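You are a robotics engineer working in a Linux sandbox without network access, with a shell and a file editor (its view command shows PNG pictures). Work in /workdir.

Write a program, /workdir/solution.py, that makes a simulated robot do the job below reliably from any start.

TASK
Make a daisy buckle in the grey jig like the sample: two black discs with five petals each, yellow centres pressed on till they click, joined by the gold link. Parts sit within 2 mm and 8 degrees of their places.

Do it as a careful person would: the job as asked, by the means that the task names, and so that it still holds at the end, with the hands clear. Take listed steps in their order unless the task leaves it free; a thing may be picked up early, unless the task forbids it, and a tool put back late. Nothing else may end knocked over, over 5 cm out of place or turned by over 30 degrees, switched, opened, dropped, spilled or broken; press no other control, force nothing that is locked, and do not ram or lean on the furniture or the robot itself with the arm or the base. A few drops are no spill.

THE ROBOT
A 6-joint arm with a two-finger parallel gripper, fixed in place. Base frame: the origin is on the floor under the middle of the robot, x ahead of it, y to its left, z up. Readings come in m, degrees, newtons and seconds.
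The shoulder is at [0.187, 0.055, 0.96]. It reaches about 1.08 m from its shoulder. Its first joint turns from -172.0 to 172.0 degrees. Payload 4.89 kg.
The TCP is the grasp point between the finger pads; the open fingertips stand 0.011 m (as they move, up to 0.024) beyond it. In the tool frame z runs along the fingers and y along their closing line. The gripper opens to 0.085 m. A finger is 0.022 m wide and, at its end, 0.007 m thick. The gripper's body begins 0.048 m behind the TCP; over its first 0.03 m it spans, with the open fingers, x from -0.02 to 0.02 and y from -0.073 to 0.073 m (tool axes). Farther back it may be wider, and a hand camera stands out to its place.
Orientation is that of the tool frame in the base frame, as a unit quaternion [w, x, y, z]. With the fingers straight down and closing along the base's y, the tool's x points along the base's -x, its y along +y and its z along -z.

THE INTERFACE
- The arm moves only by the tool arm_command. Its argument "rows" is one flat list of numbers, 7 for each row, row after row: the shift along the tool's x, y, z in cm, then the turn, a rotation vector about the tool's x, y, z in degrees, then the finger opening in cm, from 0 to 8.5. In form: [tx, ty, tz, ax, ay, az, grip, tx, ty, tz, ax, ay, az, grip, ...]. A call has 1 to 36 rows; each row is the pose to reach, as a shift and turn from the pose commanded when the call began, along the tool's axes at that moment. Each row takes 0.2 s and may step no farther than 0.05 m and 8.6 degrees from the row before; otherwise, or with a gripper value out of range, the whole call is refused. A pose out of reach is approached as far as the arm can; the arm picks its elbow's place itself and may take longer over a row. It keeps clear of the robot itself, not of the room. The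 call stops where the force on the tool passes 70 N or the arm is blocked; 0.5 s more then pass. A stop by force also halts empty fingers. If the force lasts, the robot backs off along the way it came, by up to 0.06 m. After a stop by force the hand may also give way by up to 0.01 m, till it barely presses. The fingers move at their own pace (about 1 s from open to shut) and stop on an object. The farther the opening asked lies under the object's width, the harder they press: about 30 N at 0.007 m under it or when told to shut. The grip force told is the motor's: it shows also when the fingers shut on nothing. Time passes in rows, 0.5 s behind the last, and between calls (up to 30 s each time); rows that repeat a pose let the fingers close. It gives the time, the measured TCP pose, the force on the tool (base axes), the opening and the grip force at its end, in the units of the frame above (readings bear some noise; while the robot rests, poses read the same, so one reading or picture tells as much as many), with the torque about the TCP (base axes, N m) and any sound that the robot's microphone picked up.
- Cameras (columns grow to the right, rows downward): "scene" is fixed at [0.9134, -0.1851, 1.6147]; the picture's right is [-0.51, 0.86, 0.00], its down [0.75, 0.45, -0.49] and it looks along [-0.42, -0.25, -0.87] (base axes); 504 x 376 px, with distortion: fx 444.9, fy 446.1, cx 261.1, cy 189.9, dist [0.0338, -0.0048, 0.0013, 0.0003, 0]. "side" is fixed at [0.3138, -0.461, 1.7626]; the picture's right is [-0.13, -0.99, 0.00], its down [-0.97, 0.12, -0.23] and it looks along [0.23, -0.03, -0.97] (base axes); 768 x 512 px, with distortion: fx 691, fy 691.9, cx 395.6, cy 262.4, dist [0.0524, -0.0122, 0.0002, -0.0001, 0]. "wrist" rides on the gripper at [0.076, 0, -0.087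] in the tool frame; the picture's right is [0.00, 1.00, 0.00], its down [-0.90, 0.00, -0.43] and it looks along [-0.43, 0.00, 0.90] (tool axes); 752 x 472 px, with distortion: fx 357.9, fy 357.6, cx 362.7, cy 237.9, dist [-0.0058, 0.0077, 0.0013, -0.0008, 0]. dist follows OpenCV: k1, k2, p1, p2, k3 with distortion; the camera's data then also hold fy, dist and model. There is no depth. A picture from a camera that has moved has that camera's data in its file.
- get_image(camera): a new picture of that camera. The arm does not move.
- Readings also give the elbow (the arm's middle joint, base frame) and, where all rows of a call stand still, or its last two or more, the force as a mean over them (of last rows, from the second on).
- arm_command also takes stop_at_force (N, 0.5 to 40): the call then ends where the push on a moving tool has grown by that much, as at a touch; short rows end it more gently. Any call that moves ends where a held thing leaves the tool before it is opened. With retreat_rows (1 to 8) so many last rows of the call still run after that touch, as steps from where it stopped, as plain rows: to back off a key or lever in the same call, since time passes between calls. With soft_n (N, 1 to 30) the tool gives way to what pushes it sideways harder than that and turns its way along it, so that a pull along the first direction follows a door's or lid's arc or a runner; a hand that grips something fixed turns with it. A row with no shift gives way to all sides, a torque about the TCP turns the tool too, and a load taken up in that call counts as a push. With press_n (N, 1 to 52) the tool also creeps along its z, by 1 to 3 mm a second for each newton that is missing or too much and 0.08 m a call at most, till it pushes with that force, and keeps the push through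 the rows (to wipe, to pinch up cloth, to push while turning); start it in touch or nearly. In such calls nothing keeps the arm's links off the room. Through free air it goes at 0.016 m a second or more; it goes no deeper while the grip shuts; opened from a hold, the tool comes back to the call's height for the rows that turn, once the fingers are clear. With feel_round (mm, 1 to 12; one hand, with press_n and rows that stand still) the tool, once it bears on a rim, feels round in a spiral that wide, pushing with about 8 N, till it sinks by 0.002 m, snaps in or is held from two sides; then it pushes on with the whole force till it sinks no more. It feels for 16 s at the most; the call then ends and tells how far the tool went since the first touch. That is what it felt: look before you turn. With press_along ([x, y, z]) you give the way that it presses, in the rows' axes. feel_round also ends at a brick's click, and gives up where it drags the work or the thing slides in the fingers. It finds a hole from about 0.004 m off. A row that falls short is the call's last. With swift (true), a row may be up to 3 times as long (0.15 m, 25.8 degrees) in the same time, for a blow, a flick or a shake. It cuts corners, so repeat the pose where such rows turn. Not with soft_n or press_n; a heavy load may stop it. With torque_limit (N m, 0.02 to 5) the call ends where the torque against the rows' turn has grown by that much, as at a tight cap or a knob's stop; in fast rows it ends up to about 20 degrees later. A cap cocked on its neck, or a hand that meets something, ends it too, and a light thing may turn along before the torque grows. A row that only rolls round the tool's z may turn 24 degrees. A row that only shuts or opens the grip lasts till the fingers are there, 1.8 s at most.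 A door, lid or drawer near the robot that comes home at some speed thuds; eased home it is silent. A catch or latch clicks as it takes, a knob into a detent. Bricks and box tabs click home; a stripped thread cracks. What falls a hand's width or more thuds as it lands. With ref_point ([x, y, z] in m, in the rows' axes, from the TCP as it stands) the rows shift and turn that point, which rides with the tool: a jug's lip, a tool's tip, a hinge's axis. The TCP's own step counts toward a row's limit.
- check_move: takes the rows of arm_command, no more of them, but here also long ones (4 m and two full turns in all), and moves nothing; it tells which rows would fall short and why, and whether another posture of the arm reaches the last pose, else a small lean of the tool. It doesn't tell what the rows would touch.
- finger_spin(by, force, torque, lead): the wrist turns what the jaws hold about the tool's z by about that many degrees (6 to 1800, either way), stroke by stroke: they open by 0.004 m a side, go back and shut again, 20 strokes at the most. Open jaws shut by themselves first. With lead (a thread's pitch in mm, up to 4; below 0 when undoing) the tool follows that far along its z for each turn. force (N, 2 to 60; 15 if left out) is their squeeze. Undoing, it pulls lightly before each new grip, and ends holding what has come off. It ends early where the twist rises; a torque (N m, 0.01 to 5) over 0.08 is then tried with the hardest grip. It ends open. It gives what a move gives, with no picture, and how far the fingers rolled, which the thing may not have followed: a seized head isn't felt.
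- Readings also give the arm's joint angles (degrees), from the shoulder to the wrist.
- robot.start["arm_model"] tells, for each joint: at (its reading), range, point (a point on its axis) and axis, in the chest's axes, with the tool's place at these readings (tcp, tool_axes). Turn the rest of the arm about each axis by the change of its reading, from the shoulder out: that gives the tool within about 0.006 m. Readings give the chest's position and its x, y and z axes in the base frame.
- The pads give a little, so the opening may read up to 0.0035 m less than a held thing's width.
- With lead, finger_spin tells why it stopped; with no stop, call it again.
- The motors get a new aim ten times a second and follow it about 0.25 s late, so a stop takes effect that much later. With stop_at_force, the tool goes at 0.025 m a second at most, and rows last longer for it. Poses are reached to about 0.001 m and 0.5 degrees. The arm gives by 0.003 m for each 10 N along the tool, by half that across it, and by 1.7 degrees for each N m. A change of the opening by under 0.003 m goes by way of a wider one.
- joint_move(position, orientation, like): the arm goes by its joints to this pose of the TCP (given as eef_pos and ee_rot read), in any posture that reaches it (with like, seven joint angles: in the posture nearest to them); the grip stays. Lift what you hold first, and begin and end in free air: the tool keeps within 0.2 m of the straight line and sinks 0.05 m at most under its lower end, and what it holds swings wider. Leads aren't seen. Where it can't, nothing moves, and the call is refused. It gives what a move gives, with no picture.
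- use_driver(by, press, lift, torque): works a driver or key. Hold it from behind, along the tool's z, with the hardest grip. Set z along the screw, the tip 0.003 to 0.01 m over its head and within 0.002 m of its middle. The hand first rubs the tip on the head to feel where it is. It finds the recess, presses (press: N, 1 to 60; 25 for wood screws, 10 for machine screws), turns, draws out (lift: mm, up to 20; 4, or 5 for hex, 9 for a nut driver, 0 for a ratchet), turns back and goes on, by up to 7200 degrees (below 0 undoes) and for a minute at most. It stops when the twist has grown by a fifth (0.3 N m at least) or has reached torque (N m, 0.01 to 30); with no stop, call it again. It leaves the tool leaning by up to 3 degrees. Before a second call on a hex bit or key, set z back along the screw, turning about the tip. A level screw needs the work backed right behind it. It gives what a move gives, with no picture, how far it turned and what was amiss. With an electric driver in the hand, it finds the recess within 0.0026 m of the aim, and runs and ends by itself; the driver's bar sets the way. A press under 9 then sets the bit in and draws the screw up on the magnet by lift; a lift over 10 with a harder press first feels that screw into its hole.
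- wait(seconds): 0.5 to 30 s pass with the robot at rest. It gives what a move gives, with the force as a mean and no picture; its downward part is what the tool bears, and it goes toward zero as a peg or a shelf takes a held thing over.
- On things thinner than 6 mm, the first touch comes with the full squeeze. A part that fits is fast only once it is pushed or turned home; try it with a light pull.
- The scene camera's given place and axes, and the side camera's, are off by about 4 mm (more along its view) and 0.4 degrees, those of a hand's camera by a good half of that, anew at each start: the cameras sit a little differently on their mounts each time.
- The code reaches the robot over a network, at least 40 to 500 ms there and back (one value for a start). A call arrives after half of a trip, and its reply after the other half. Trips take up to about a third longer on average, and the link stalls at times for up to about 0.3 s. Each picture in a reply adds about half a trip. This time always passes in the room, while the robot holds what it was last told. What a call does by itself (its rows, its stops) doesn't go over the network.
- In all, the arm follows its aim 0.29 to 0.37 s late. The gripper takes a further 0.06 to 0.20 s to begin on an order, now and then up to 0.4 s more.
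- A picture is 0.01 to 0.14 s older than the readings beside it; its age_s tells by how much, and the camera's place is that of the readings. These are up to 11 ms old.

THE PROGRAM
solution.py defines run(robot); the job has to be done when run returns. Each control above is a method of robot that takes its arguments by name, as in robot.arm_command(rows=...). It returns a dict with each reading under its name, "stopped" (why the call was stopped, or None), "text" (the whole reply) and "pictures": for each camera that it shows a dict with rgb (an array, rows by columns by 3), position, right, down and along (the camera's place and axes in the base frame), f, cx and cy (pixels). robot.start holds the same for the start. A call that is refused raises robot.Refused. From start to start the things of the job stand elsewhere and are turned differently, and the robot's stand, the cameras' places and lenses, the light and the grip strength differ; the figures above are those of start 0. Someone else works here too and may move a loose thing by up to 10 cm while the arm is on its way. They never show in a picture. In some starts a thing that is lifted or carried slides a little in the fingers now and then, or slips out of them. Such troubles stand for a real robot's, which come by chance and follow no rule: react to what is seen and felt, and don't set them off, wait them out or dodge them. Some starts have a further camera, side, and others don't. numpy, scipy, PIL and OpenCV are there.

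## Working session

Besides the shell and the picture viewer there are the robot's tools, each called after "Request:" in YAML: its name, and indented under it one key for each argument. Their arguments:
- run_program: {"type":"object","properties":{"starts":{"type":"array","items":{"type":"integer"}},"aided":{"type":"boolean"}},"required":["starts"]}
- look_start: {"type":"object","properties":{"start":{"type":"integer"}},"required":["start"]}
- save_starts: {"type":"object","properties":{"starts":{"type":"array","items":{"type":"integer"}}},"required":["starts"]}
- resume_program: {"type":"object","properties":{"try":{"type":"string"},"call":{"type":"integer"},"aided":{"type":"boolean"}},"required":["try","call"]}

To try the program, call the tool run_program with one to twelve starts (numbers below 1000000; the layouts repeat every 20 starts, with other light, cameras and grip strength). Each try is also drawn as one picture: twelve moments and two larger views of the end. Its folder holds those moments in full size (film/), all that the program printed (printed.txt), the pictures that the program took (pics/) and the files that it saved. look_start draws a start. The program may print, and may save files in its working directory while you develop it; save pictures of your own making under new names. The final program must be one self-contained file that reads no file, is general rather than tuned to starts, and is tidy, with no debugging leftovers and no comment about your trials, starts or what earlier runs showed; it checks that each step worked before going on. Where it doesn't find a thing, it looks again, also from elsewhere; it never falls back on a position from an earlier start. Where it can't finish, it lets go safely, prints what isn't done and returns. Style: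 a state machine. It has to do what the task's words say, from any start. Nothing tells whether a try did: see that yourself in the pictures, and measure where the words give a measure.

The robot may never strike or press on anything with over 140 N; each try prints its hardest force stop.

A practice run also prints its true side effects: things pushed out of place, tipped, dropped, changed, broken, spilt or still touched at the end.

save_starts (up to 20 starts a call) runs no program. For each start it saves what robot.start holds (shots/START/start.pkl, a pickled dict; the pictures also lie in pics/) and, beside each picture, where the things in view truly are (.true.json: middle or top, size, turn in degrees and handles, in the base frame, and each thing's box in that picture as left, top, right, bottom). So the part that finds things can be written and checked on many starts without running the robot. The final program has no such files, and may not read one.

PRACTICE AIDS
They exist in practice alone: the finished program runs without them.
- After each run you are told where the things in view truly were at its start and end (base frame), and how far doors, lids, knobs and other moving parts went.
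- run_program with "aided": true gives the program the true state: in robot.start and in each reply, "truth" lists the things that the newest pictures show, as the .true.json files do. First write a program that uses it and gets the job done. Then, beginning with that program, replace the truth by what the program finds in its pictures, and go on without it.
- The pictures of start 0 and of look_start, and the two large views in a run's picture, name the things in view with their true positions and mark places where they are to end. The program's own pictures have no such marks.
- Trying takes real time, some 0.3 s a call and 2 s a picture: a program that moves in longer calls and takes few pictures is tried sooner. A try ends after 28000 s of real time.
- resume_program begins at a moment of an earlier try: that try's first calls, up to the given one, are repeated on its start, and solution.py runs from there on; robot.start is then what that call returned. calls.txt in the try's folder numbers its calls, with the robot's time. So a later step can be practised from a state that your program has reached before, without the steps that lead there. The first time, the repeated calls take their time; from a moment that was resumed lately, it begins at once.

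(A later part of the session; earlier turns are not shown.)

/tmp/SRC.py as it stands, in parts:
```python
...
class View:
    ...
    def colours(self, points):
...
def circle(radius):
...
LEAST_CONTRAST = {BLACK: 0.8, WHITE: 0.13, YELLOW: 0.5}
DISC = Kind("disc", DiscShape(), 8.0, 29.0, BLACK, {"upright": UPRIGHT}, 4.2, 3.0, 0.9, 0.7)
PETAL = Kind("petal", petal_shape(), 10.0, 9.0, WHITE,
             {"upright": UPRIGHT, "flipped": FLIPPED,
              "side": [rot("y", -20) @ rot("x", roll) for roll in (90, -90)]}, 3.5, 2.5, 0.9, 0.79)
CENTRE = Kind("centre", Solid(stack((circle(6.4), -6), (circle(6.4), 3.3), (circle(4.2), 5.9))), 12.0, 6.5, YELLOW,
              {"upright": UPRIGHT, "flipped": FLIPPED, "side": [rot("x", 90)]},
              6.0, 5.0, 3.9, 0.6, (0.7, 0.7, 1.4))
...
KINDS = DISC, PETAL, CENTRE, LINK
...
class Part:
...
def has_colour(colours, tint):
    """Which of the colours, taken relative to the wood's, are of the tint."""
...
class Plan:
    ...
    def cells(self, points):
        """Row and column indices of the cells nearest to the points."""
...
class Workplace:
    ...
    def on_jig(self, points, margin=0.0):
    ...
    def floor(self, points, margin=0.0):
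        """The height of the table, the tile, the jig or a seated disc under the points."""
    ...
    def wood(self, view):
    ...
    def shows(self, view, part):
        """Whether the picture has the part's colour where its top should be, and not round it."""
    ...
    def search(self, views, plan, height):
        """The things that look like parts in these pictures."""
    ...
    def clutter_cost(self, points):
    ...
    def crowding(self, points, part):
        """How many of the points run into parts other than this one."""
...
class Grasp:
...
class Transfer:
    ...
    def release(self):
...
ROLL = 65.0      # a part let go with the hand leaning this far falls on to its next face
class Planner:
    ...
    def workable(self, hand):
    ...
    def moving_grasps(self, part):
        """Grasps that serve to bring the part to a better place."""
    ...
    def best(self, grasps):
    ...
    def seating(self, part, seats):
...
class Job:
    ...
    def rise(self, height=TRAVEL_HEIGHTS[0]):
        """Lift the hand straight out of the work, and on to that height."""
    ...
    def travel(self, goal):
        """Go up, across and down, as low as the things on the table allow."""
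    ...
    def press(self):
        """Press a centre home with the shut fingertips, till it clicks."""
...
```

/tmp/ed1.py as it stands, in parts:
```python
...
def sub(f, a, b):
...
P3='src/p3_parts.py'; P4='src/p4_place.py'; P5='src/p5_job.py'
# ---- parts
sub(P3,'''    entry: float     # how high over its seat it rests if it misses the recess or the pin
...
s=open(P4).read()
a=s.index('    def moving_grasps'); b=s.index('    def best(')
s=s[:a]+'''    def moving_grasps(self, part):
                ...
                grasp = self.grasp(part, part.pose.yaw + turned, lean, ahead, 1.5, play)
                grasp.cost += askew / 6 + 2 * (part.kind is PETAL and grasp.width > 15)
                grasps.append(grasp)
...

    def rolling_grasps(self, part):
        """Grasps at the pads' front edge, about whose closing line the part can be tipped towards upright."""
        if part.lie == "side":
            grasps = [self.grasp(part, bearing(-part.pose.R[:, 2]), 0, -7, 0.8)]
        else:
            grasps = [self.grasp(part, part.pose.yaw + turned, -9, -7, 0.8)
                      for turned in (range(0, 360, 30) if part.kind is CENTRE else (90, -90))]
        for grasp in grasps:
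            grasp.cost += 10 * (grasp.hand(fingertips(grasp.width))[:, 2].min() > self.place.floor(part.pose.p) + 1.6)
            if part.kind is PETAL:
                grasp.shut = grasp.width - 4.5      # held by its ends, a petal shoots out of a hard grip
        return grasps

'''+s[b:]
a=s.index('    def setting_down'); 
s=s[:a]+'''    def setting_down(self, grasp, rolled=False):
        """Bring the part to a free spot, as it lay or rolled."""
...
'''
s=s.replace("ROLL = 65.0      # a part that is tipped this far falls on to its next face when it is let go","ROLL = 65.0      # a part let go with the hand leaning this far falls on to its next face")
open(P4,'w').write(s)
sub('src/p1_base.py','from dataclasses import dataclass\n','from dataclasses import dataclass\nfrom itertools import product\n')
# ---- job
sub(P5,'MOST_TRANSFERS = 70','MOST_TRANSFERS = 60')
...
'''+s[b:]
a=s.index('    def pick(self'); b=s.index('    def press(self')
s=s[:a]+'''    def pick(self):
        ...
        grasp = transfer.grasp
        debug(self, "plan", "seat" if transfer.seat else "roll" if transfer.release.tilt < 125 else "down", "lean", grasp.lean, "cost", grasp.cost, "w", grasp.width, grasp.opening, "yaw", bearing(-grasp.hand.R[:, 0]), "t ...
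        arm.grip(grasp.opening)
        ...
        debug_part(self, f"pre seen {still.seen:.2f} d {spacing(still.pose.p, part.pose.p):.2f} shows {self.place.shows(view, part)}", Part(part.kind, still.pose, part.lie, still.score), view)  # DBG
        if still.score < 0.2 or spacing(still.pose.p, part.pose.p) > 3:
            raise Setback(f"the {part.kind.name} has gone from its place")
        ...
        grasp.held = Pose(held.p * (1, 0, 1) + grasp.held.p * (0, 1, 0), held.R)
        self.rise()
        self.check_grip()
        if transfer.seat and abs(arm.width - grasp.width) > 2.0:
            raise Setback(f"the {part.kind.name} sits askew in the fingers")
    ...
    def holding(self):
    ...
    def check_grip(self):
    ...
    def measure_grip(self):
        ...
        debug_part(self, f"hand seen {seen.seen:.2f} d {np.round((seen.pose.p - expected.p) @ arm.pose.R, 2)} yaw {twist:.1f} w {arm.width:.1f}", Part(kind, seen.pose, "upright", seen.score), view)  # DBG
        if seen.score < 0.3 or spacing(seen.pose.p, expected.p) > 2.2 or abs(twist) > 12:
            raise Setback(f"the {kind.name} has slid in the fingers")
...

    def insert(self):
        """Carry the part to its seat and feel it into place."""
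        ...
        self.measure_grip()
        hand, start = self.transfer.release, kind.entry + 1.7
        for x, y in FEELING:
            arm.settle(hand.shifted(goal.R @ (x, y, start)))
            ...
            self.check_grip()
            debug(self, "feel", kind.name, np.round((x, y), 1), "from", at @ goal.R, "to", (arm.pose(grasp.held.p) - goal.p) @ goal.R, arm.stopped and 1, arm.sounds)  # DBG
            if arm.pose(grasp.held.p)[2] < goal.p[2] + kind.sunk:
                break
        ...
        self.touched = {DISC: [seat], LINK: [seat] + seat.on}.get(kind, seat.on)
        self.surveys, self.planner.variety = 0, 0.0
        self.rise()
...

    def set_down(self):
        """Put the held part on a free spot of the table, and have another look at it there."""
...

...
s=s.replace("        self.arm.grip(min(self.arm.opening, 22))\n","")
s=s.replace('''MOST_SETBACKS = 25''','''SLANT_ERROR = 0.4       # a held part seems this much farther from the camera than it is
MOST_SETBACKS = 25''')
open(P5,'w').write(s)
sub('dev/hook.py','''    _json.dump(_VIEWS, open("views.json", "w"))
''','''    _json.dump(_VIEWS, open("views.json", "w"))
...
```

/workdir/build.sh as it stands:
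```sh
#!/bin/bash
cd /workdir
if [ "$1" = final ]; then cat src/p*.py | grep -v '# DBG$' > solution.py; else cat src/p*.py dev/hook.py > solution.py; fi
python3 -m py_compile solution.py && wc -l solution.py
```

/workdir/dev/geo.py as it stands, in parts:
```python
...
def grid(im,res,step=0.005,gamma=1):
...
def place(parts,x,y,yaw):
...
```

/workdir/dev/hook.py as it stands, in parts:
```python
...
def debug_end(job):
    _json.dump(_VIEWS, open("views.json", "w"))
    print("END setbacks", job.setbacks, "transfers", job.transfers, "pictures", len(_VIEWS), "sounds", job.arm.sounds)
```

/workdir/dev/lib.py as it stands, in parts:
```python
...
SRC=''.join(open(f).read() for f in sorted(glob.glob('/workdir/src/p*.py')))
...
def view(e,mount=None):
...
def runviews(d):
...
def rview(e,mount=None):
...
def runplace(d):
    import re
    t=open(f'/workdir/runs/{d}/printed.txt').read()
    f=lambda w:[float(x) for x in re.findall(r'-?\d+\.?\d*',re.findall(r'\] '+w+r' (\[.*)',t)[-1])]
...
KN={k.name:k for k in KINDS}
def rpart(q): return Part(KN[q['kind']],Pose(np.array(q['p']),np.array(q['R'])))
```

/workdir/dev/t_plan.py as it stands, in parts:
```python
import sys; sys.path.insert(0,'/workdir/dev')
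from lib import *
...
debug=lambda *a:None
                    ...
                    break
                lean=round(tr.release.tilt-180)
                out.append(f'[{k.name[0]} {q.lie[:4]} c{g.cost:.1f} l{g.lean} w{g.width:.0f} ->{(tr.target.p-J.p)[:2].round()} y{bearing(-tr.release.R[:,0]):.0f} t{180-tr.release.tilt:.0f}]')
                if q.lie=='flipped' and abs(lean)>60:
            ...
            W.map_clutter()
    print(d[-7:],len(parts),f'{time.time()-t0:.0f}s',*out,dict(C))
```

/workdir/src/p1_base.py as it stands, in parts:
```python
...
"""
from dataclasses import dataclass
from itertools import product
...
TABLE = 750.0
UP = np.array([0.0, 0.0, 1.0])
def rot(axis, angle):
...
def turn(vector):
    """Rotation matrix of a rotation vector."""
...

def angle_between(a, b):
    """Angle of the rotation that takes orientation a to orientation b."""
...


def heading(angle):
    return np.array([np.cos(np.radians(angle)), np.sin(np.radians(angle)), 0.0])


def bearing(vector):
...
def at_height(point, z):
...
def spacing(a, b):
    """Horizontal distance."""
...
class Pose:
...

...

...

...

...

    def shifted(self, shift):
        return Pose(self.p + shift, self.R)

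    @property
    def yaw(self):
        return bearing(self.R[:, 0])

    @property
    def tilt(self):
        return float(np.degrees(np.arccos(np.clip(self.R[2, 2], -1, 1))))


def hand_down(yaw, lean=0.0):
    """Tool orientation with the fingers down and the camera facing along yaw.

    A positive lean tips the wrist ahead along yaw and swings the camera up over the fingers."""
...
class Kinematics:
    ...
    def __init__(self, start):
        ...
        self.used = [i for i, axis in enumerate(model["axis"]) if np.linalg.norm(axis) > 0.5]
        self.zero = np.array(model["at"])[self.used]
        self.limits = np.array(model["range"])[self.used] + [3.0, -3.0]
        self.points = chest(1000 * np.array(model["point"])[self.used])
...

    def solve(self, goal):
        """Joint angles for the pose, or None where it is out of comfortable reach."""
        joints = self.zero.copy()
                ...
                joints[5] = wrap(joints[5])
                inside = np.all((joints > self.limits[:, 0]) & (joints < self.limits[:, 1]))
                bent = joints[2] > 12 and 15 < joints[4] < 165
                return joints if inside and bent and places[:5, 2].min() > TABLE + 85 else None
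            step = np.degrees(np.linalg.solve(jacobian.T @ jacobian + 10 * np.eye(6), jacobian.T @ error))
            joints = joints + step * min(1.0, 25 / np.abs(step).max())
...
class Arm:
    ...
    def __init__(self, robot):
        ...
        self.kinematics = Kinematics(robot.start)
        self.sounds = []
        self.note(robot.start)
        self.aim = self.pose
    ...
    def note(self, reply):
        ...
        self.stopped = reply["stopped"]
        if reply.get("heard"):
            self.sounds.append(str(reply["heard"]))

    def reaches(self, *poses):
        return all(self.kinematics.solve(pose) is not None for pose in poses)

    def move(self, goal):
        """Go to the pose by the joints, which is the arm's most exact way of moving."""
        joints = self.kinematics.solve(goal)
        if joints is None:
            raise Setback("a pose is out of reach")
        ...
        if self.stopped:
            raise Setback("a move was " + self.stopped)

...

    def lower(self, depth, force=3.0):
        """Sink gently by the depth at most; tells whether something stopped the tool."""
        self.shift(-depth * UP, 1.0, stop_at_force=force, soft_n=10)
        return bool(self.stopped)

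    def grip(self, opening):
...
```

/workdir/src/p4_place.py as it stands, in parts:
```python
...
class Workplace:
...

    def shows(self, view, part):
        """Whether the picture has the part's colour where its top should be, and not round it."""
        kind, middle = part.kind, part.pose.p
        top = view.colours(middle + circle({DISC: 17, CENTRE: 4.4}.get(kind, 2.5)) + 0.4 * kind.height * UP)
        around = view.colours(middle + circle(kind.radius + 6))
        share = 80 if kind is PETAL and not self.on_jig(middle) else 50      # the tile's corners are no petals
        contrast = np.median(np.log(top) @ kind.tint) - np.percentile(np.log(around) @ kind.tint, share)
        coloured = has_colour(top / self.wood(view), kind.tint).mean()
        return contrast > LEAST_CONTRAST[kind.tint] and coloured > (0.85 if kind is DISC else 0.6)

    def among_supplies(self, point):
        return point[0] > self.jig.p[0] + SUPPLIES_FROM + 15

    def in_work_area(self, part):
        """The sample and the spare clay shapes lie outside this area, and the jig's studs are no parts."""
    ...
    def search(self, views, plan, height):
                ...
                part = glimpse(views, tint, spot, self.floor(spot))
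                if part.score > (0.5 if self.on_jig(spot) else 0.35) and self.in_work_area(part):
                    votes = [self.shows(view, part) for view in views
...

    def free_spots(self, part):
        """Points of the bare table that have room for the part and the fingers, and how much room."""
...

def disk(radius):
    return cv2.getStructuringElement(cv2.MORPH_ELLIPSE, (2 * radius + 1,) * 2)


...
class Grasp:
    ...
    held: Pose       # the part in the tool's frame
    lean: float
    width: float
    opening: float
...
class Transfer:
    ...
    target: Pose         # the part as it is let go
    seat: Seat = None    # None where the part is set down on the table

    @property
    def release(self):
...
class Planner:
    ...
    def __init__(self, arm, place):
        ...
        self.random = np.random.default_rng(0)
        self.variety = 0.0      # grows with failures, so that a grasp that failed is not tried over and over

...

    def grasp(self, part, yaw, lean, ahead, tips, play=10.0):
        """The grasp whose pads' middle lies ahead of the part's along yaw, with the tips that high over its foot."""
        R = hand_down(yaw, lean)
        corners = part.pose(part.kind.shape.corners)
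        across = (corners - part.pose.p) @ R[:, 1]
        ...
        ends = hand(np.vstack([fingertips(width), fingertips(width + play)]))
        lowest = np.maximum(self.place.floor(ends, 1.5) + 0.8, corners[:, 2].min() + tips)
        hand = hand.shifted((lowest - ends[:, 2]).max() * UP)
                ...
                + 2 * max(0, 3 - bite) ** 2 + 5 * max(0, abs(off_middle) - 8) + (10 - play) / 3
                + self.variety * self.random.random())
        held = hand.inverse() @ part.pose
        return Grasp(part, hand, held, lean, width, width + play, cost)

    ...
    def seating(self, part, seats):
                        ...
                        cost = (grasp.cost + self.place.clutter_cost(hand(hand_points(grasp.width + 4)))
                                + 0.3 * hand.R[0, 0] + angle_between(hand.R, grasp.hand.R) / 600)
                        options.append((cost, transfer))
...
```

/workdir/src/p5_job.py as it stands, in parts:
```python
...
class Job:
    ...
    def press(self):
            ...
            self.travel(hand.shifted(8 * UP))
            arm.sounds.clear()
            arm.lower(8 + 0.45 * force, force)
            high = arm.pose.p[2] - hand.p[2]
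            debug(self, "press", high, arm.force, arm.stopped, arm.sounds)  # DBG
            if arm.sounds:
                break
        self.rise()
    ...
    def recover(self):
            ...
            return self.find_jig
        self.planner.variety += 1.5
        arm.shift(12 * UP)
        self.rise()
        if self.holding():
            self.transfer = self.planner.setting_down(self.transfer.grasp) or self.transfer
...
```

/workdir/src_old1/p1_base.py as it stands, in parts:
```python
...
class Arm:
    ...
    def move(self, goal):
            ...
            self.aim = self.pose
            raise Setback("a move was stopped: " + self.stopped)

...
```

```bash
cd /workdir; cat > /tmp/ed4.py <<'EOF'
exec(open('/tmp/ed1.py').read().split('# ---- parts')[0])
P1='src/p1_base.py'
# ---- arm
sub(P1,'''def heading(angle):''','''def turn_between(a, b):
    """The rotation vector, in a's axes, that takes orientation a to orientation b."""
    return Rotation.from_matrix(a.T @ b).as_rotvec(degrees=True)


def heading(angle):''')
s=open(P1).read(); a=s.index('def angle_between'); b=s.index('def turn_between'); s=s[:a]+s[b:]; open(P1,'w').write(s)
sub(P4,'angle_between(hand.R, grasp.hand.R) / 600','np.linalg.norm(turn_between(hand.R, grasp.hand.R)) / 600')
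sub(P1,'''        return Pose(self.p + shift, self.R)
''','''        return Pose(self.p + shift, self.R)

    def swung(self, R, pivot, step):
        """The poses on the way to the orientation R, turning about a point of its own frame."""
        vector = turn_between(self.R, R)
        count = max(1, int(np.ceil(np.linalg.norm(vector) / step)))
        turns = [turn(vector * k / count) for k in range(1, count + 1)]
        return [self @ Pose(pivot - part @ pivot, part) for part in turns]
''')
sub(P1,'[self.used] + [3.0, -3.0]','[self.used]')
sub(P1,'''    def solve(self, goal):
        """Joint angles for the pose, or None where it is out of comfortable reach."""''','''    def solve(self, goal, margin=4.0):
        """Joint angles for the pose, or None where they would come within the margin of awkward ones."""''')
sub(P1,'''                inside = np.all((joints > self.limits[:, 0]) & (joints < self.limits[:, 1]))
                bent = joints[2] > 12 and 15 < joints[4] < 165
                return joints if inside and bent and places[:5, 2].min() > TABLE + 85 else None
''','''                inside = np.all((joints > self.limits[:, 0] + margin) & (joints < self.limits[:, 1] - margin))
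                bent = joints[2] > 8 + margin and abs(joints[4] - 90) < 79 - margin
                return joints if inside and bent and places[:5, 2].min() > TABLE + 77 + 2 * margin else None
''')
sub(P1,'''        joints = self.kinematics.solve(goal)
''','''        joints = self.kinematics.solve(goal, margin=0.5)
''')
sub(P1,'''        return all(self.kinematics.solve(pose) is not None for pose in poses)
''','''        """Whether the arm can go through the poses without its wrist having to wind back."""
        joints = [self.kinematics.solve(pose) for pose in poses]
        return all(angles is not None for angles in joints) and np.all(abs(np.diff(joints, axis=0)) < 120)
''')
sub(P1,'''        self.sounds = []
''','''        self.snapped = False      # whether a click was heard since this was last cleared
''')
sub(P1,'''        if reply.get("heard"):
            self.sounds.append(str(reply["heard"]))
''','''        self.snapped |= "snap" in str(reply.get("heard"))
        if reply.get("heard"): print("heard", reply["heard"])  # DBG
''')
sub(P1,'''    def lower(self, depth''','''    def swing(self, R, pivot):
        """Turn to the orientation R about a point of the tool's frame."""
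        way = self.aim.swung(R, pivot, 7.0)
        steps = [self.aim.inverse() @ pose for pose in way]
        rows = [[*step.p / 10, *turn_between(np.eye(3), step.R), self.opening / 10] for step in steps]
        self.note(self.robot.arm_command(rows=np.ravel(rows).tolist()))
        self.aim = self.pose if self.stopped else way[-1]
        if self.stopped:
            raise Setback("a turn was stopped: " + self.stopped)

    def lower(self, depth''')
sub(P1,'raise Setback("a move was " + self.stopped)','raise Setback("a move was stopped: " + self.stopped)')
sub(P1,'''        """Sink gently by the depth at most; tells whether something stopped the tool."""
        self.shift(-depth * UP, 1.0, stop_at_force=force, soft_n=10)
        return bool(self.stopped)
''','''        """Sink gently by the depth, or till something pushes back with that force."""
        self.shift(-depth * UP, 1.0, stop_at_force=force, soft_n=10)
''')
s=open(P1).read(); a=s.index('\n    @property\n    def tilt'); b=s.index('\n\ndef hand_down'); s=s[:a]+s[b:]; open(P1,'w').write(s)
# ---- place
s=open(P4).read()
a=s.index('    def shows('); b=s.index('    def among_supplies')
s=s[:a]+'''    def shows(self, view, part):
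        """Whether the picture has the part's colour where its top should be, and on none of the surfaces round it."""
        kind, middle = part.kind, part.pose.p
        top = view.colours(middle + circle({DISC: 17, CENTRE: 4.4}.get(kind, 2.5)) + 0.4 * kind.height * UP)
        ring = middle + circle(kind.radius + 6)
        ring[:, 2] = self.floor(ring)
        around = np.log(view.colours(ring)) @ kind.tint
        heights, counts = np.unique(ring[:, 2], return_counts=True)
        surfaces = [np.median(around[ring[:, 2] == z]) for z in heights[counts >= 5]]
        contrast = np.median(np.log(top) @ kind.tint) - (max(surfaces) if kind is PETAL else np.median(around))
        coloured = has_colour(top / self.wood(view), kind.tint).mean()
        return contrast > LEAST_CONTRAST[kind.tint] and coloured > (0.85 if kind is DISC else 0.6)

'''+s[b:]
s=s.replace("(0.5 if self.on_jig(spot) else 0.35)","(0.5 if self.on_jig(part.pose.p) else 0.35)")
a=s.index('    def free_spots('); b=s.index('\n\ndef disk')
s=s[:a]+'''    def room(self, part):
        """For each cell of the plan, how far the table round it is bare, but for this part."""
        points = self.plan.grid
        taken = (self.heights > 0) | (self.floor(points) > TABLE)
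        for other in [part] + self.loose:
            near = np.linalg.norm((points - other.pose.p)[..., :2], axis=-1) < other.kind.radius + 12
            taken = taken & ~(near & (self.floor(points) == TABLE)) if other is part else taken | near
        return self.plan.cell * cv2.distanceTransform(np.uint8(~taken), cv2.DIST_L2, 5)

    def free_spots(self, part):
        """Points before the jig and the tile that have room for the part and the fingers, and how much room."""
        points = self.plan.grid[::4, ::4]
        x, y, _ = np.moveaxis(points - self.jig.p, -1, 0)
        room = np.where((x < 20) & (y > -140) & (y < 440), self.room(part)[::4, ::4], 0)
        free = room >= min(part.kind.radius + 40, 0.8 * room.max())
        return points[free], room[free]
'''+s[b:]
s=s.replace('''    lean: float
    width''','''    yaw: float
    lean: float
    width''').replace("Grasp(part, hand, held, lean,","Grasp(part, hand, held, yaw, lean,")
s=s.replace('''    seat: Seat = None    # None where the part is set down on the table
''','''    seat: Seat = None    # None where the part is set down on the table
    swings: tuple = ()   # the hand's orientations by which the part is rolled over on the spot
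''')
s=s.replace('''face

''','''face
BANK = 7.0       # the fingers' closing line slopes this much along a petal that lies on its tapering side
HOVER = 9.0      # from this height a part is lowered on to the table

''',1) if 0 else s.replace('''falls on to its next face
''','''falls on to its next face
BANK = 7.0       # the fingers' closing line slopes this much along a petal that lies on its tapering side
HOVER = 9.0      # from this height a part is lowered on to the table
''')
s=s.replace('''        self.variety = 0.0      # grows with failures, so that a grasp that failed is not tried over and over''','''        self.failures = 0      # since the last success; the more, the more varied are the grasps that are tried''')
s=s.replace("self.variety * self.random.random()","1.5 * self.failures * self.random.random()")
s=s.replace('''tips, play=10.0):''','''tips, play=10.0, bank=0.0):''').replace('''        R = hand_down(yaw, lean)
        corners = part.pose''','''        R = hand_down(yaw, lean) @ rot("x", bank)
        corners = part.pose''')
s=s.replace("self.place.floor(ends, 1.5) + 0.8,","self.place.floor(ends, 1.5) + min(tips, 0.8),")
a=s.index('    def rolling_grasps('); b=s.index('    def best(')
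s=s[:a]+'''    def rolling_grasps(self, part):
        """Grasps at the pads' front edge, about whose closing line the part can be tipped towards upright."""
        if part.lie == "side":
            yaw = bearing(-part.pose.R[:, 2])
            bank = -BANK * (part.kind is PETAL) * np.sign(heading(yaw + 90) @ part.pose.R[:, 0])
            grasps = [self.grasp(part, yaw, 0, -7, 0.5, 7, bank)]
        else:
            grasps = [self.grasp(part, part.pose.yaw + turned, -9, -7, 0.8)
                      for turned in (range(0, 360, 30) if part.kind is CENTRE else (90, -90))]
        if part.kind is PETAL:
            for grasp in grasps:
                grasp.shut = grasp.width - 4.5      # held by its ends, a petal shoots out of a hard grip
        return grasps

'''+s[b:]
a=s.index('    def setting_down(')
s=s[:a]+'''    def hindrance(self, hand, grasp):
        """The cost of what is in the way of the hand at this pose."""
        points = hand(hand_points(grasp.opening))
        return (self.place.clutter_cost(points) + 3 * self.place.crowding(points, grasp.part)
                + 3 * np.sum(points[:, 2] < self.place.floor(points, 5) - 1))

    def resting(self, grasp, spot, R):
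        """The hand in the orientation R, with the part over the spot and touching the table."""
        corners = np.vstack([grasp.held(grasp.part.kind.shape.corners), fingertips(grasp.width)])
        return Pose(at_height(spot - R @ grasp.held.p, TABLE - (corners @ R[2]).min()), R)

    def rolling(self, part):
        """Tip the part over where it lies, after turning it to where the hand has room to lean."""
        if self.place.room(part)[self.place.plan.cells(part.pose.p)] < 28:
            return None
        grasps = self.rolling_grasps(part)
        options = []
        for grasp, turned in product(grasps, range(-150, 151, 30) if len(grasps) < 3 else (0,)):
            swings = rot("z", turned) @ grasp.hand.R, hand_down(grasp.yaw + turned, ROLL)
            way = [grasp.hand.shifted(HOVER * UP)]
            for R in swings:
                way += way[-1].swung(R, grasp.held.p, 25)
            hand = self.resting(grasp, part.pose.p, swings[-1])
            cost = grasp.cost + max(self.hindrance(pose, grasp) for pose in way + [hand]) + abs(turned) / 90
            options.append((cost, [grasp.hand, *way, hand, hand.shifted(50 * UP)],
                            Transfer(replace(grasp, cost=cost), hand @ grasp.held, swings=swings)))
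        options.sort(key=lambda option: option[0])
        return next((transfer for _, way, transfer in options if self.arm.reaches(*way)), None)

    def setting_down(self, grasp):
        """Bring the part to a free spot of the table."""
        spots, rooms = self.place.free_spots(grasp.part)
        shoulder = self.arm.kinematics.points[0]
        awkward = [spacing(spot, grasp.hand.p) / 100 + abs(spacing(spot, shoulder) - 620) / 60 + max(0, 65 - room) / 12
                   + self.place.clutter_cost(spot + circle(70) + 60 * UP) for spot, room in zip(spots, rooms)]
        options = []
        for i, turned in product(np.argsort(awkward)[:40], range(0, 360, 30)):
            hand = self.resting(grasp, spots[i], rot("z", turned) @ grasp.hand.R)
            options.append((awkward[i] + self.hindrance(hand, grasp) + self.random.random(), hand))
        options.sort(key=lambda option: option[0])
        return next((Transfer(grasp, hand @ grasp.held) for _, hand in options if self.workable(hand)), None)

    def plan(self, part, seats):
        """Seat the part if it can be done at once; else roll it or bring it to a better place first."""
        transfer = None
        if part.level and part.lie != "upright":
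            transfer = self.rolling(part)
        elif part.level and seats:
            transfer = self.seating(part, seats)
        if transfer is None or transfer.grasp.cost > 7 + self.failures:
            grasp = self.best(self.moving_grasps(part))
            if grasp and (transfer is None or grasp.cost + 5 < transfer.grasp.cost):
                transfer = self.setting_down(grasp) or transfer
        if transfer is None:
            raise Setback(f"a {part.kind.name} lies where the hand cannot take it")
        return transfer
'''
s=s.replace("grasp.cost += askew / 6 + 2 * (part.kind is PETAL and grasp.width > 15)","grasp.cost += askew / 6 + (part.kind is PETAL and grasp.width > 15) * (8 if part.lie == \"side\" else 2)")
open(P4,'w').write(s)
sub(P1,'from dataclasses import dataclass','from dataclasses import dataclass, replace')
# ---- job
sub(P5,'"roll" if transfer.release.tilt < 125 else','"roll" if transfer.swings else')
sub(P5,'still.score < 0.2 or','still.score < 0.32 or')
sub(P5,'''held.R)
        self.rise()
''','''held.R)
        if transfer.swings:
            return self.roll
        self.rise()
''')
sub(P5,'''        if seen.score < 0.3 or spacing(seen.pose.p, expected.p) > 2.2 or abs(twist) > 12:''','''        least = (0.7 if kind is PETAL else 0.4) - 0.08 * self.planner.failures
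        if seen.score < least or spacing(seen.pose.p, expected.p) > 2.2 or abs(twist) > 8:''')
sub(P5,'''        hand, start = self.transfer.release, kind.entry + 1.7
''','''        hand, start = self.transfer.release.shifted(AIM_OFF), kind.entry + 1.7
        arm.snapped = False
''')
sub(P5,'arm.stopped and 1, arm.sounds)','arm.stopped and 1)')
sub(P5,'''            if arm.pose(grasp.held.p)[2] < goal.p[2] + kind.sunk:''','''            if arm.snapped or arm.pose(grasp.held.p)[2] < goal.p[2] + kind.sunk:''')
sub(P5,'self.surveys, self.planner.variety = 0, 0.0','self.surveys = self.planner.failures = 0')
sub(P5,'''SLANT_ERROR = 0.4  ''','''AIM_OFF = np.array([-0.4, 0.0, 0.0])           # the hand has to aim this much short of a seat as it is seen
SLANT_ERROR = 0.4  ''')
s=open(P5).read()
a=s.index('    def set_down(self'); b=s.index('    def press(self')
s=s[:a]+'''    def let_go(self):
        """Lower the held part on to the table and open the fingers."""
        arm, grasp = self.arm, self.transfer.grasp
        self.check_grip()
        arm.lower(HOVER + 2)
        debug(self, "down", arm.stopped and 1, arm.pose.p - self.transfer.release.p, arm.width)  # DBG
        self.part = Part(self.part.kind, Pose.level(at_height(arm.pose(grasp.held.p), TABLE + 5), 0), level=True)
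        arm.grip(min(arm.width + 9, 85))
        self.transfer = None

    def set_down(self):
        """Put the held part on a free spot of the table, and have another look at it there."""
        self.travel(self.transfer.release.shifted(HOVER * UP))
        self.let_go()
        self.rise()
        return self.inspect

    def roll(self):
        """Tip the held part over just above the table, and have another look at it."""
        arm, grasp, swings = self.arm, self.transfer.grasp, self.transfer.swings
        arm.shift((self.transfer.target.p[2] + HOVER - grasp.part.pose.p[2]) * UP)
        for R in swings:
            self.check_grip()
            arm.swing(R, grasp.held.p)
        self.let_go()
        arm.shift(30 * UP)
        arm.swing(swings[0], grasp.held.p)
        return self.inspect

'''+s[b:]
s=s.replace('''            arm.sounds.clear()
''','''            arm.snapped = False
''').replace("arm.stopped, arm.sounds)","arm.stopped and 1, arm.snapped)").replace("            if arm.sounds:\n","            if arm.snapped:\n")
s=s.replace('''        self.planner.variety += 1.5
        arm.shift(12 * UP)
        self.rise()
''','''        self.planner.failures += 1
        arm.shift(12 * UP)
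        self.rise()
        if self.transfer and not self.holding():
            arm.grip(0)      # a part that has twisted may still hang between the fingers
''')
open(P5,'w').write(s)
sub('dev/hook.py',', "sounds", job.arm.sounds',"")
EOF
python3 /tmp/ed4.py && ./build.sh
sed -i -e "s/lean=round(tr.release.tilt-180)/lean=65 if tr.swings else 0/" -e "s/ t{180-tr.release.tilt:.0f}/ {'ROLL' if lean else ''}/" -e "s/\*out,dict(C))/*out)/" dev/t_plan.py
cat > dev/t_shows.py <<'EOF'
import sys; sys.path.insert(0,'/workdir/dev')
from lib import *
SRC2=SRC.replace("        return contrast > LEAST_CONTRAST","        self.c=contrast,coloured\n        return contrast > LEAST_CONTRAST"); exec(SRC2); KN={k.name:k for k in KINDS}
R=[]
for d in sorted(glob.glob('/workdir/runs/01[89]*')):
    d=d.split('/')[-1]; V=runviews(d)[:220]; W,m=runplace(d); T=open(f'/workdir/runs/{d}/printed.txt').read()
    for n,e in enumerate(V):
        for q in e.get('parts',[]):
            if q['what'].startswith('inspect') and q['kind']=='petal' and 'file' in e:
                import re
                s=float(re.search(r'\[%d\] inspect \w+ \w+ \w+ (\S+)'%(n+1),T).group(1))
                p=rpart(q); W.shows(rview(e),p); x=(p.pose.p-W.jig.p)
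                R.append((round(W.c[0],2),round(W.c[1],1),s,d[-3:],n+1,*x[:2].round().astype(int).tolist()))
R.sort()
print('good',[tuple(map(str,r)) for r in R if r[2]>0.6][:12]); print('poor',*[' '.join(map(str,r)) for r in R if r[2]<=0.6 and r[0]<0.3],sep=' | ')
EOF
(python3 dev/t_shows.py > /tmp/a.txt 2>&1 &); python3 dev/t_plan.py; cat /tmp/a.txt
```

```text
1614 solution.py
_start2 15 9s [p upri c2.3 l-12 w12 ->[-136.  -24.] y165 ] p c5.6 l0 [p upri c3.4 l-24 w12 ->[  8. 376.] y54 ]
_start3 15 15s [p flip c0.0 l0 w12 ->[-120.  -24.] y46 ] [p flip c1.6 l-9 w18 ->[-120.  -24.] y16 ROLL] [p side c1.0 l0 w18 ->[-120.  -24.] y16 ROLL] [p upri c3.7 l-12 w18 ->[  8. 376.] y-54 ]
_start5 15 7s [p side c4.9 l0 w10 ->[-104.   56.] y-30 ] [p side c1.0 l0 w18 ->[-104.   56.] y60 ROLL] p c5.3 l-7
_start6 15 8s [p upri c1.6 l-12 w12 ->[-24. 408.] y28 ] [c side c8.6 l-24 w16 ->[-152. -136.] y169 ] [c side c3.0 l0 w13 ->[-152. -136.] y-161 ROLL] c c5.9 l0
_start7 15 7s d c4.2 l-15 p c0.7 l-7 p c0.7 l-7
_start8 14 7s [c flip c0.0 l0 w13 ->[-136.   72.] y99 ] [c flip c0.9 l-9 w13 ->[-136.   72.] y54 ROLL] [c side c2.8 l0 w13 ->[-136.   72.] y54 ROLL]
_start9 14 25s [d upri c2.4 l-24 w58 ->[-72. 424.] y-134 ] p c2.3 l-7 p c0.7 l-7 p c4.4 l7 [p upri c5.1 l0 w12 ->[-72. 392.] y-93 ] p c0.7 l-7 [c upri c2.5 l-12 w13 ->[-88. 392.] y-177 ]
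start11 15 17s [p upri c4.6 l-12 w12 ->[-120.  -56.] y15 ] [p upri c4.0 l-12 w18 ->[  8. 376.] y-31 ] [c side c0.6 l0 w12 ->[-120.  -56.] y-55 ] [c side c2.8 l0 w13 ->[-120.  -56.] y35 ROLL]
start13 14 20s [p upri c3.8 l-12 w12 ->[-104.  408.] y147 ] [p flip c0.0 l0 w12 ->[-104.  392.] y-47 ] [p flip c0.9 l-9 w18 ->[-104.  392.] y-137 ROLL] [p side c1.0 l0 w18 ->[-104.  392.] y-137 ROLL] [p side c4.9 l0 w10 ->[-104.  392.] y-170 ] [p side c1.0 l0 w18 ->[-104.  392.] y100 ROLL] [c side c0.1 l0 w12 ->[-120.  -72.] y16 ] [c side c3.4 l0 w13 ->[-120.  -72.] y46 ROLL]
start14 15 13s p c6.7 l7 [p upri c5.0 l-12 w12 ->[-104.   72.] y-19 ] [p side c4.9 l0 w10 ->[-104.   72.] y-172 ] [p side c1.7 l0 w18 ->[-104.   72.] y38 ROLL]
start15 15 11s d c4.3 l-15 [p side c4.9 l0 w10 ->[-88. 392.] y-107 ] [p side c1.7 l0 w18 ->[-88. 392.] y-137 ROLL] p c3.0 l0
start16 15 9s p c6.9 l-14 [c side c0.5 l0 w13 ->[ -8. 392.] y54 ] [c side c5.6 l0 w13 ->[ -8. 392.] y-126 ROLL]
start18 15 12s [p side c8.1 l0 w10 ->[-56. 424.] y63 ] [p side c1.5 l0 w18 ->[-56. 424.] y-57 ROLL] [p side c1.6 l-12 w10 ->[-72. 376.] y-30 ] [p side c1.0 l0 w18 ->[-72. 376.] y60 ROLL] p c2.0 l-7 [c upri c2.2 l-12 w13 ->[-88. -56.] y-93 ] c c4.1 l0
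start19 3 1s
Traceback (most recent call last):
  File "/workdir/dev/t_shows.py", line 13, in <module>
    R.append((round(W.c[0],2),round(W.c[1],1),s,d[-3:],n+1,*x[:2].round().astype(int).tolist()))
                    ^^^
AttributeError: 'Workplace' object has no attribute 'c'
```

```bash
cd /workdir; sed -i "s/; exec(SRC2); KN={k.name:k for k in KINDS}/; import lib; exec(SRC2,lib.__dict__); lib.KN={k.name:k for k in lib.KINDS}/" dev/t_shows.py; (python3 dev/t_identify.py > /tmp/a.txt 2>&1 &); python3 dev/t_shows.py; sleep 30; grep centre /tmp/a.txt
```

```text
good [('0.01', '1.0', '0.82', '118', '120', '-154', '290'), ('0.1', '1.0', '0.77', '113', '154', '17', '333'), ('0.11', '1.0', '0.75', '122', '68', '-121', '114'), ('0.14', '1.0', '0.62', '122', '49', '-127', '323'), ('0.14', '1.0', '0.87', '134', '51', '-138', '130'), ('0.16', '1.0', '0.68', '102', '170', '-120', '113'), ('0.16', '1.0', '0.94', '138', '55', '-42', '115'), ('0.19', '1.0', '0.81', '131', '50', '-121', '139'), ('0.19', '1.0', '0.92', '138', '79', '-103', '186'), ('0.19', '1.0', '0.93', '122', '92', '-46', '195'), ('0.19', '1.0', '0.93', '122', '103', '-46', '196'), ('0.19', '1.0', '0.96', '122', '74', '-54', '135')]
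poor | -0.61 0.0 0.56 129 73 -2 -8 | -0.12 0.0 0.5 129 71 4 9 | -0.1 0.0 0.48 122 93 102 -201 | -0.09 1.0 0.52 102 78 -125 323 | -0.0 1.0 0.44 131 75 36 47 | 0.02 1.0 0.51 113 194 34 132 | 0.04 1.0 0.42 131 36 37 45 | 0.04 1.0 0.43 131 45 37 45 | 0.04 1.0 0.46 123 65 37 44 | 0.1 1.0 0.43 131 104 37 41 | 0.16 1.0 0.41 123 84 37 37 | 0.16 1.0 0.42 123 36 37 39 | 0.16 1.0 0.54 129 31 -63 325 | 0.17 1.0 0.44 123 56 36 36 | 0.18 1.0 0.43 123 41 37 39 | 0.21 1.0 0.41 123 82 37 34 | 0.22 1.0 0.46 131 57 36 34 | 0.23 1.0 0.59 138 87 -62 290
```

```bash
cd /workdir; cat > /tmp/ed5.py <<'EOF'
exec(open('/tmp/ed1.py').read().split('# ---- parts')[0])
s=open(P4).read()
a=s.index('    def shows('); b=s.index('    def among_supplies')
s=s[:a]+'''    def shows(self, view, part):
        """Whether the picture has the part's colour where its top should be, and not on the ground round it."""
        kind, middle = part.kind, part.pose.p
        top = view.colours(middle + circle({DISC: 17, CENTRE: 4.4}.get(kind, 2.5)) + 0.4 * kind.height * UP)
        ring = middle + circle(kind.radius + 6)
        ring[:, 2] = self.floor(ring)
        same_ground = ring[:, 2] == self.floor(middle, -3)
        around = view.colours(ring[same_ground] if same_ground.sum() > 4 else ring)
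        contrast = np.median(np.log(top) @ kind.tint) - np.median(np.log(around) @ kind.tint)
        coloured = has_colour(top / self.wood(view), kind.tint).mean()
        return contrast > LEAST_CONTRAST[kind.tint] and coloured > (0.85 if kind is DISC else 0.6)

'''+s[b:]
open(P4,'w').write(s)
EOF
python3 /tmp/ed5.py; python3 dev/t_shows.py; cat /tmp/a.txt | grep -A5 centre
```

```text
good [('0.19', '1.0', '0.92', '138', '79', '-103', '186'), ('0.19', '1.0', '0.93', '122', '92', '-46', '195'), ('0.19', '1.0', '0.93', '122', '103', '-46', '196'), ('0.19', '1.0', '0.96', '122', '74', '-54', '135'), ('0.2', '1.0', '0.91', '138', '83', '-101', '138'), ('0.2', '1.0', '0.93', '122', '82', '-46', '196'), ('0.2', '1.0', '0.95', '131', '80', '17', '239'), ('0.21', '1.0', '0.94', '100', '219', '-86', '315'), ('0.21', '1.0', '0.94', '134', '63', '-22', '298'), ('0.22', '1.0', '0.92', '128', '65', '-52', '147'), ('0.23', '1.0', '0.7', '102', '194', '6', '243'), ('0.23', '1.0', '0.89', '102', '186', '-54', '135')]
poor | -0.61 0.0 0.56 129 73 -2 -8 | -0.12 0.0 0.5 129 71 4 9 | -0.1 0.0 0.48 122 93 102 -201 | -0.0 1.0 0.44 131 75 36 47 | 0.02 1.0 0.51 113 194 34 132 | 0.04 1.0 0.42 131 36 37 45 | 0.04 1.0 0.43 131 45 37 45 | 0.04 1.0 0.46 123 65 37 44 | 0.1 1.0 0.43 131 104 37 41 | 0.18 1.0 0.44 123 56 36 36 | 0.2 1.0 0.43 123 41 37 39 | 0.21 1.0 0.41 123 82 37 34 | 0.22 1.0 0.41 123 84 37 37 | 0.23 1.0 0.42 123 36 37 39 | 0.23 1.0 0.59 138 87 -62 290 | 0.24 1.0 0.46 131 57 36 34
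```

```bash
cd /workdir && ls && cat build.sh && wc -l src/* && cat src/p1_base.py
```

```text
__pycache__
build.sh
dev
pics
runs
shots
sol_019.py
solution.py
src
src_old1
src_old2
start0
tr.py
v
#!/bin/bash
cd /workdir
if [ "$1" = final ]; then cat src/p*.py | grep -v '# DBG$' > solution.py; else cat src/p*.py dev/hook.py > solution.py; fi
python3 -m py_compile solution.py && wc -l solution.py
  249 src/p1_base.py
  226 src/p2_view.py
  270 src/p3_parts.py
  358 src/p4_place.py
  450 src/p5_job.py
 1553 total
"""Assemble the daisy buckle in the grey jig.

Lengths are millimetres and angles are degrees, in the robot's base frame.
The state machine is the class Job at the end of the file.
"""
from dataclasses import dataclass, replace
from itertools import product

import cv2
import numpy as np
from scipy.spatial.transform import Rotation

# ---------------------------------------------------------------- geometry

TABLE = 750.0
UP = np.array([0.0, 0.0, 1.0])


def rot(axis, angle):
    return turn(np.eye(3)["xyz".index(axis)] * angle)


def turn(vector):
    """Rotation matrix of a rotation vector."""
    return cv2.Rodrigues(np.radians(np.asarray(vector, float)))[0]


def turn_between(a, b):
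    """The rotation vector, in a's axes, that takes orientation a to orientation b."""
    return Rotation.from_matrix(a.T @ b).as_rotvec(degrees=True)


def heading(angle):
    return np.array([np.cos(np.radians(angle)), np.sin(np.radians(angle)), 0.0])


def bearing(vector):
    return float(np.degrees(np.arctan2(vector[1], vector[0])))


def wrap(angle):
    return (angle + 180.0) % 360.0 - 180.0


def at_height(point, z):
    return np.array([point[0], point[1], z])


def spacing(a, b):
    """Horizontal distance."""
    return float(np.hypot(a[0] - b[0], a[1] - b[1]))


@dataclass
class Pose:
    p: np.ndarray
    R: np.ndarray

    @staticmethod
    def level(point, yaw):
        return Pose(np.array(point, float), rot("z", yaw))

    def __call__(self, points):
        return np.asarray(points, float) @ self.R.T + self.p

    def __matmul__(self, other):
        return Pose(self(other.p), self.R @ other.R)

    def inverse(self):
        return Pose(-self.R.T @ self.p, self.R.T)

    def shifted(self, shift):
        return Pose(self.p + shift, self.R)

    def swung(self, R, pivot, step):
        """The poses on the way to the orientation R, turning about a point of its own frame."""
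        vector = turn_between(self.R, R)
        count = max(1, int(np.ceil(np.linalg.norm(vector) / step)))
        turns = [turn(vector * k / count) for k in range(1, count + 1)]
        return [self @ Pose(pivot - part @ pivot, part) for part in turns]

    @property
    def yaw(self):
        return bearing(self.R[:, 0])


def hand_down(yaw, lean=0.0):
    """Tool orientation with the fingers down and the camera facing along yaw.

    A positive lean tips the wrist ahead along yaw and swings the camera up over the fingers."""
    return rot("z", yaw) @ np.diag([-1.0, 1.0, -1.0]) @ rot("y", lean)


# ---------------------------------------------------------------- the arm

CAMERA_AT = np.array([75.65, 0.0, -87.0])
CAMERA_ALONG = np.array([-0.43, 0.0, 0.9029])
PAD = 11.0           # half a finger's width


def finger_reach(opening):
    """How far the fingertips stand beyond the TCP."""
    return float(np.interp(opening, [0, 20, 30, 45, 58, 70, 85],
                           [24.0, 24.0, 23.6, 21.7, 19.6, 16.1, 10.9]))


def fingertips(opening):
    """Points on the ends of the fingers, in the tool's frame."""
    return np.array([(x, side * (opening / 2 + y), finger_reach(opening))
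                     for x in np.linspace(-PAD, PAD, 5) for y in (0, 3.5, 7) for side in (-1, 1)])


def hand_points(opening):
    """Points on the outside of the fingers, the gripper and the camera, in the tool's frame."""
    inner, tip = opening / 2, finger_reach(opening)
    levels = [(PAD, inner + 13, tip - 11), (PAD, inner + 19, tip - 34), (19, inner + 29, tip - 40),
              (19, min(inner + 43, 73), -36), (20, min(inner + 52, 73), -48), (20, 68, -75)]
    fingers = [(a * x, b * y, z) for x, y, z in levels for a in (-1, 1) for b in (-1, -0.7, 0.7, 1)]
    body = [48 * heading(angle) + z * UP for angle in range(0, 360, 45) for z in (-78, -130, -180)]
    camera = [CAMERA_AT + (x, y, z) for x, z in ((-20, 0), (20, 12), (25, -20)) for y in (-35, 0, 35)]
    return np.vstack([fingertips(opening), fingers, body, camera])


class Kinematics:
    """Tells which tool poses the arm can take in its present posture."""

    def __init__(self, start):
        model = start["arm_model"]
        chest = Pose(1000 * np.array(start["chest position"]), np.array(start["chest axes"]).T)
        self.used = [i for i, axis in enumerate(model["axis"]) if np.linalg.norm(axis) > 0.5]
        self.zero = np.array(model["at"])[self.used]
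        self.limits = np.array(model["range"])[self.used]
        self.points = chest(1000 * np.array(model["point"])[self.used])
        axes = np.array(model["axis"])[self.used] @ chest.R.T
        self.axes = axes / np.linalg.norm(axes, axis=1)[:, None]
        self.tool = chest @ Pose(1000 * np.array(model["tcp"]), np.array(model["tool_axes"]).T)

    def forward(self, joints):
        """The tool's pose, its Jacobian and the places of the joints."""
        link = Pose(np.zeros(3), np.eye(3))
        points, axes = [], []
        for point, axis, angle in zip(self.points, self.axes, joints - self.zero):
            points.append(link(point))
            axes.append(link.R @ axis)
            R = turn(axis * angle)
            link = link @ Pose(point - R @ point, R)
        tool = link @ self.tool
        axes = np.array(axes)
        return tool, np.vstack([np.cross(axes, tool.p - points).T, 300 * axes.T]), np.array(points)

    def solve(self, goal, margin=4.0):
        """Joint angles for the pose, or None where they would come within the margin of awkward ones."""
        joints = self.zero.copy()
        joints[0] += wrap(bearing(goal.p - self.points[0]) - bearing(self.tool.p - self.points[0]))
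        for _ in range(40):
            tool, jacobian, places = self.forward(joints)
            error = np.r_[goal.p - tool.p, 300 * Rotation.from_matrix(goal.R @ tool.R.T).as_rotvec()]
            if np.linalg.norm(error) < 0.1:
                joints[5] = wrap(joints[5])
                inside = np.all((joints > self.limits[:, 0] + margin) & (joints < self.limits[:, 1] - margin))
                bent = joints[2] > 8 + margin and abs(joints[4] - 90) < 79 - margin
                return joints if inside and bent and places[:5, 2].min() > TABLE + 77 + 2 * margin else None
            step = np.degrees(np.linalg.solve(jacobian.T @ jacobian + 10 * np.eye(6), jacobian.T @ error))
            joints = joints + step * min(1.0, 25 / np.abs(step).max())
        return None


class Arm:
    """The robot's controls, with the latest readings."""

    def __init__(self, robot):
        self.robot = robot
        self.kinematics = Kinematics(robot.start)
        self.snapped = False      # whether a click was heard since this was last cleared
        self.note(robot.start)
        self.aim = self.pose
        self.opening = min(self.width, 85.0)

    def note(self, reply):
        w, x, y, z = reply["ee_rot"]
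        self.pose = Pose(1000 * np.array(reply["eef_pos"]), Rotation.from_quat([x, y, z, w]).as_matrix())
        self.width = 1000 * reply["gripper_width"]
        self.force = np.array(reply["force"])
        self.stopped = reply["stopped"]
        self.snapped |= "snap" in str(reply.get("heard"))
        if reply.get("heard"): print("heard", reply["heard"])  # DBG

    def reaches(self, *poses):
        """Whether the arm can go through the poses without its wrist having to wind back."""
        joints = [self.kinematics.solve(pose) for pose in poses]
        return all(angles is not None for angles in joints) and np.all(abs(np.diff(joints, axis=0)) < 120)

    def move(self, goal):
        """Go to the pose by the joints, which is the arm's most exact way of moving."""
        joints = self.kinematics.solve(goal, margin=0.5)
        if joints is None:
            raise Setback("a pose is out of reach")
        like = np.zeros(7)
        like[self.kinematics.used] = joints
        x, y, z, w = Rotation.from_matrix(goal.R).as_quat().tolist()
        self.note(self.robot.joint_move(position=(goal.p / 1000).tolist(), orientation=[w, x, y, z],
                                        like=like.tolist()))
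        self.aim = self.pose if self.stopped else goal
        if self.stopped:
            raise Setback("a move was stopped: " + self.stopped)

    def settle(self, goal, within=0.3):
        """Go to the pose and correct what the readings show amiss at the fingertips."""
        tips = finger_reach(0) * UP
        self.move(goal)
        for _ in range(2):
            error = at_height(goal(tips) - self.pose(tips), 0)
            if np.linalg.norm(error) < within:
                break
            self.move(self.aim.shifted(error))

    def shift(self, shift, step=10.0, **options):
        """Move in a straight line by the shift."""
        count = int(np.clip(np.ceil(np.linalg.norm(shift) / step), 1, 36))
        local = self.aim.R.T @ shift / 10
        rows = [[*(local * k / count), 0, 0, 0, self.opening / 10] for k in range(1, count + 1)]
        self.note(self.robot.arm_command(rows=np.ravel(rows).tolist(), **options))
        self.aim = Pose(self.pose.p, self.aim.R) if self.stopped else self.aim.shifted(shift)

    def swing(self, R, pivot):
        """Turn to the orientation R about a point of the tool's frame."""
        way = self.aim.swung(R, pivot, 7.0)
        steps = [self.aim.inverse() @ pose for pose in way]
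        rows = [[*step.p / 10, *turn_between(np.eye(3), step.R), self.opening / 10] for step in steps]
        self.note(self.robot.arm_command(rows=np.ravel(rows).tolist()))
        self.aim = self.pose if self.stopped else way[-1]
        if self.stopped:
            raise Setback("a turn was stopped: " + self.stopped)

    def lower(self, depth, force=3.0):
        """Sink gently by the depth, or till something pushes back with that force."""
        self.shift(-depth * UP, 1.0, stop_at_force=force, soft_n=10)

    def grip(self, opening):
        if abs(opening - self.opening) > 0.9:
            self.opening = opening
            self.note(self.robot.arm_command(rows=[0, 0, 0, 0, 0, 0, opening / 10]))

    def picture(self, camera="wrist"):
        return self.robot.get_image(camera=camera)["pictures"][camera]


class Setback(Exception):
    """A step did not work; the job looks again and goes on from what it finds."""
```

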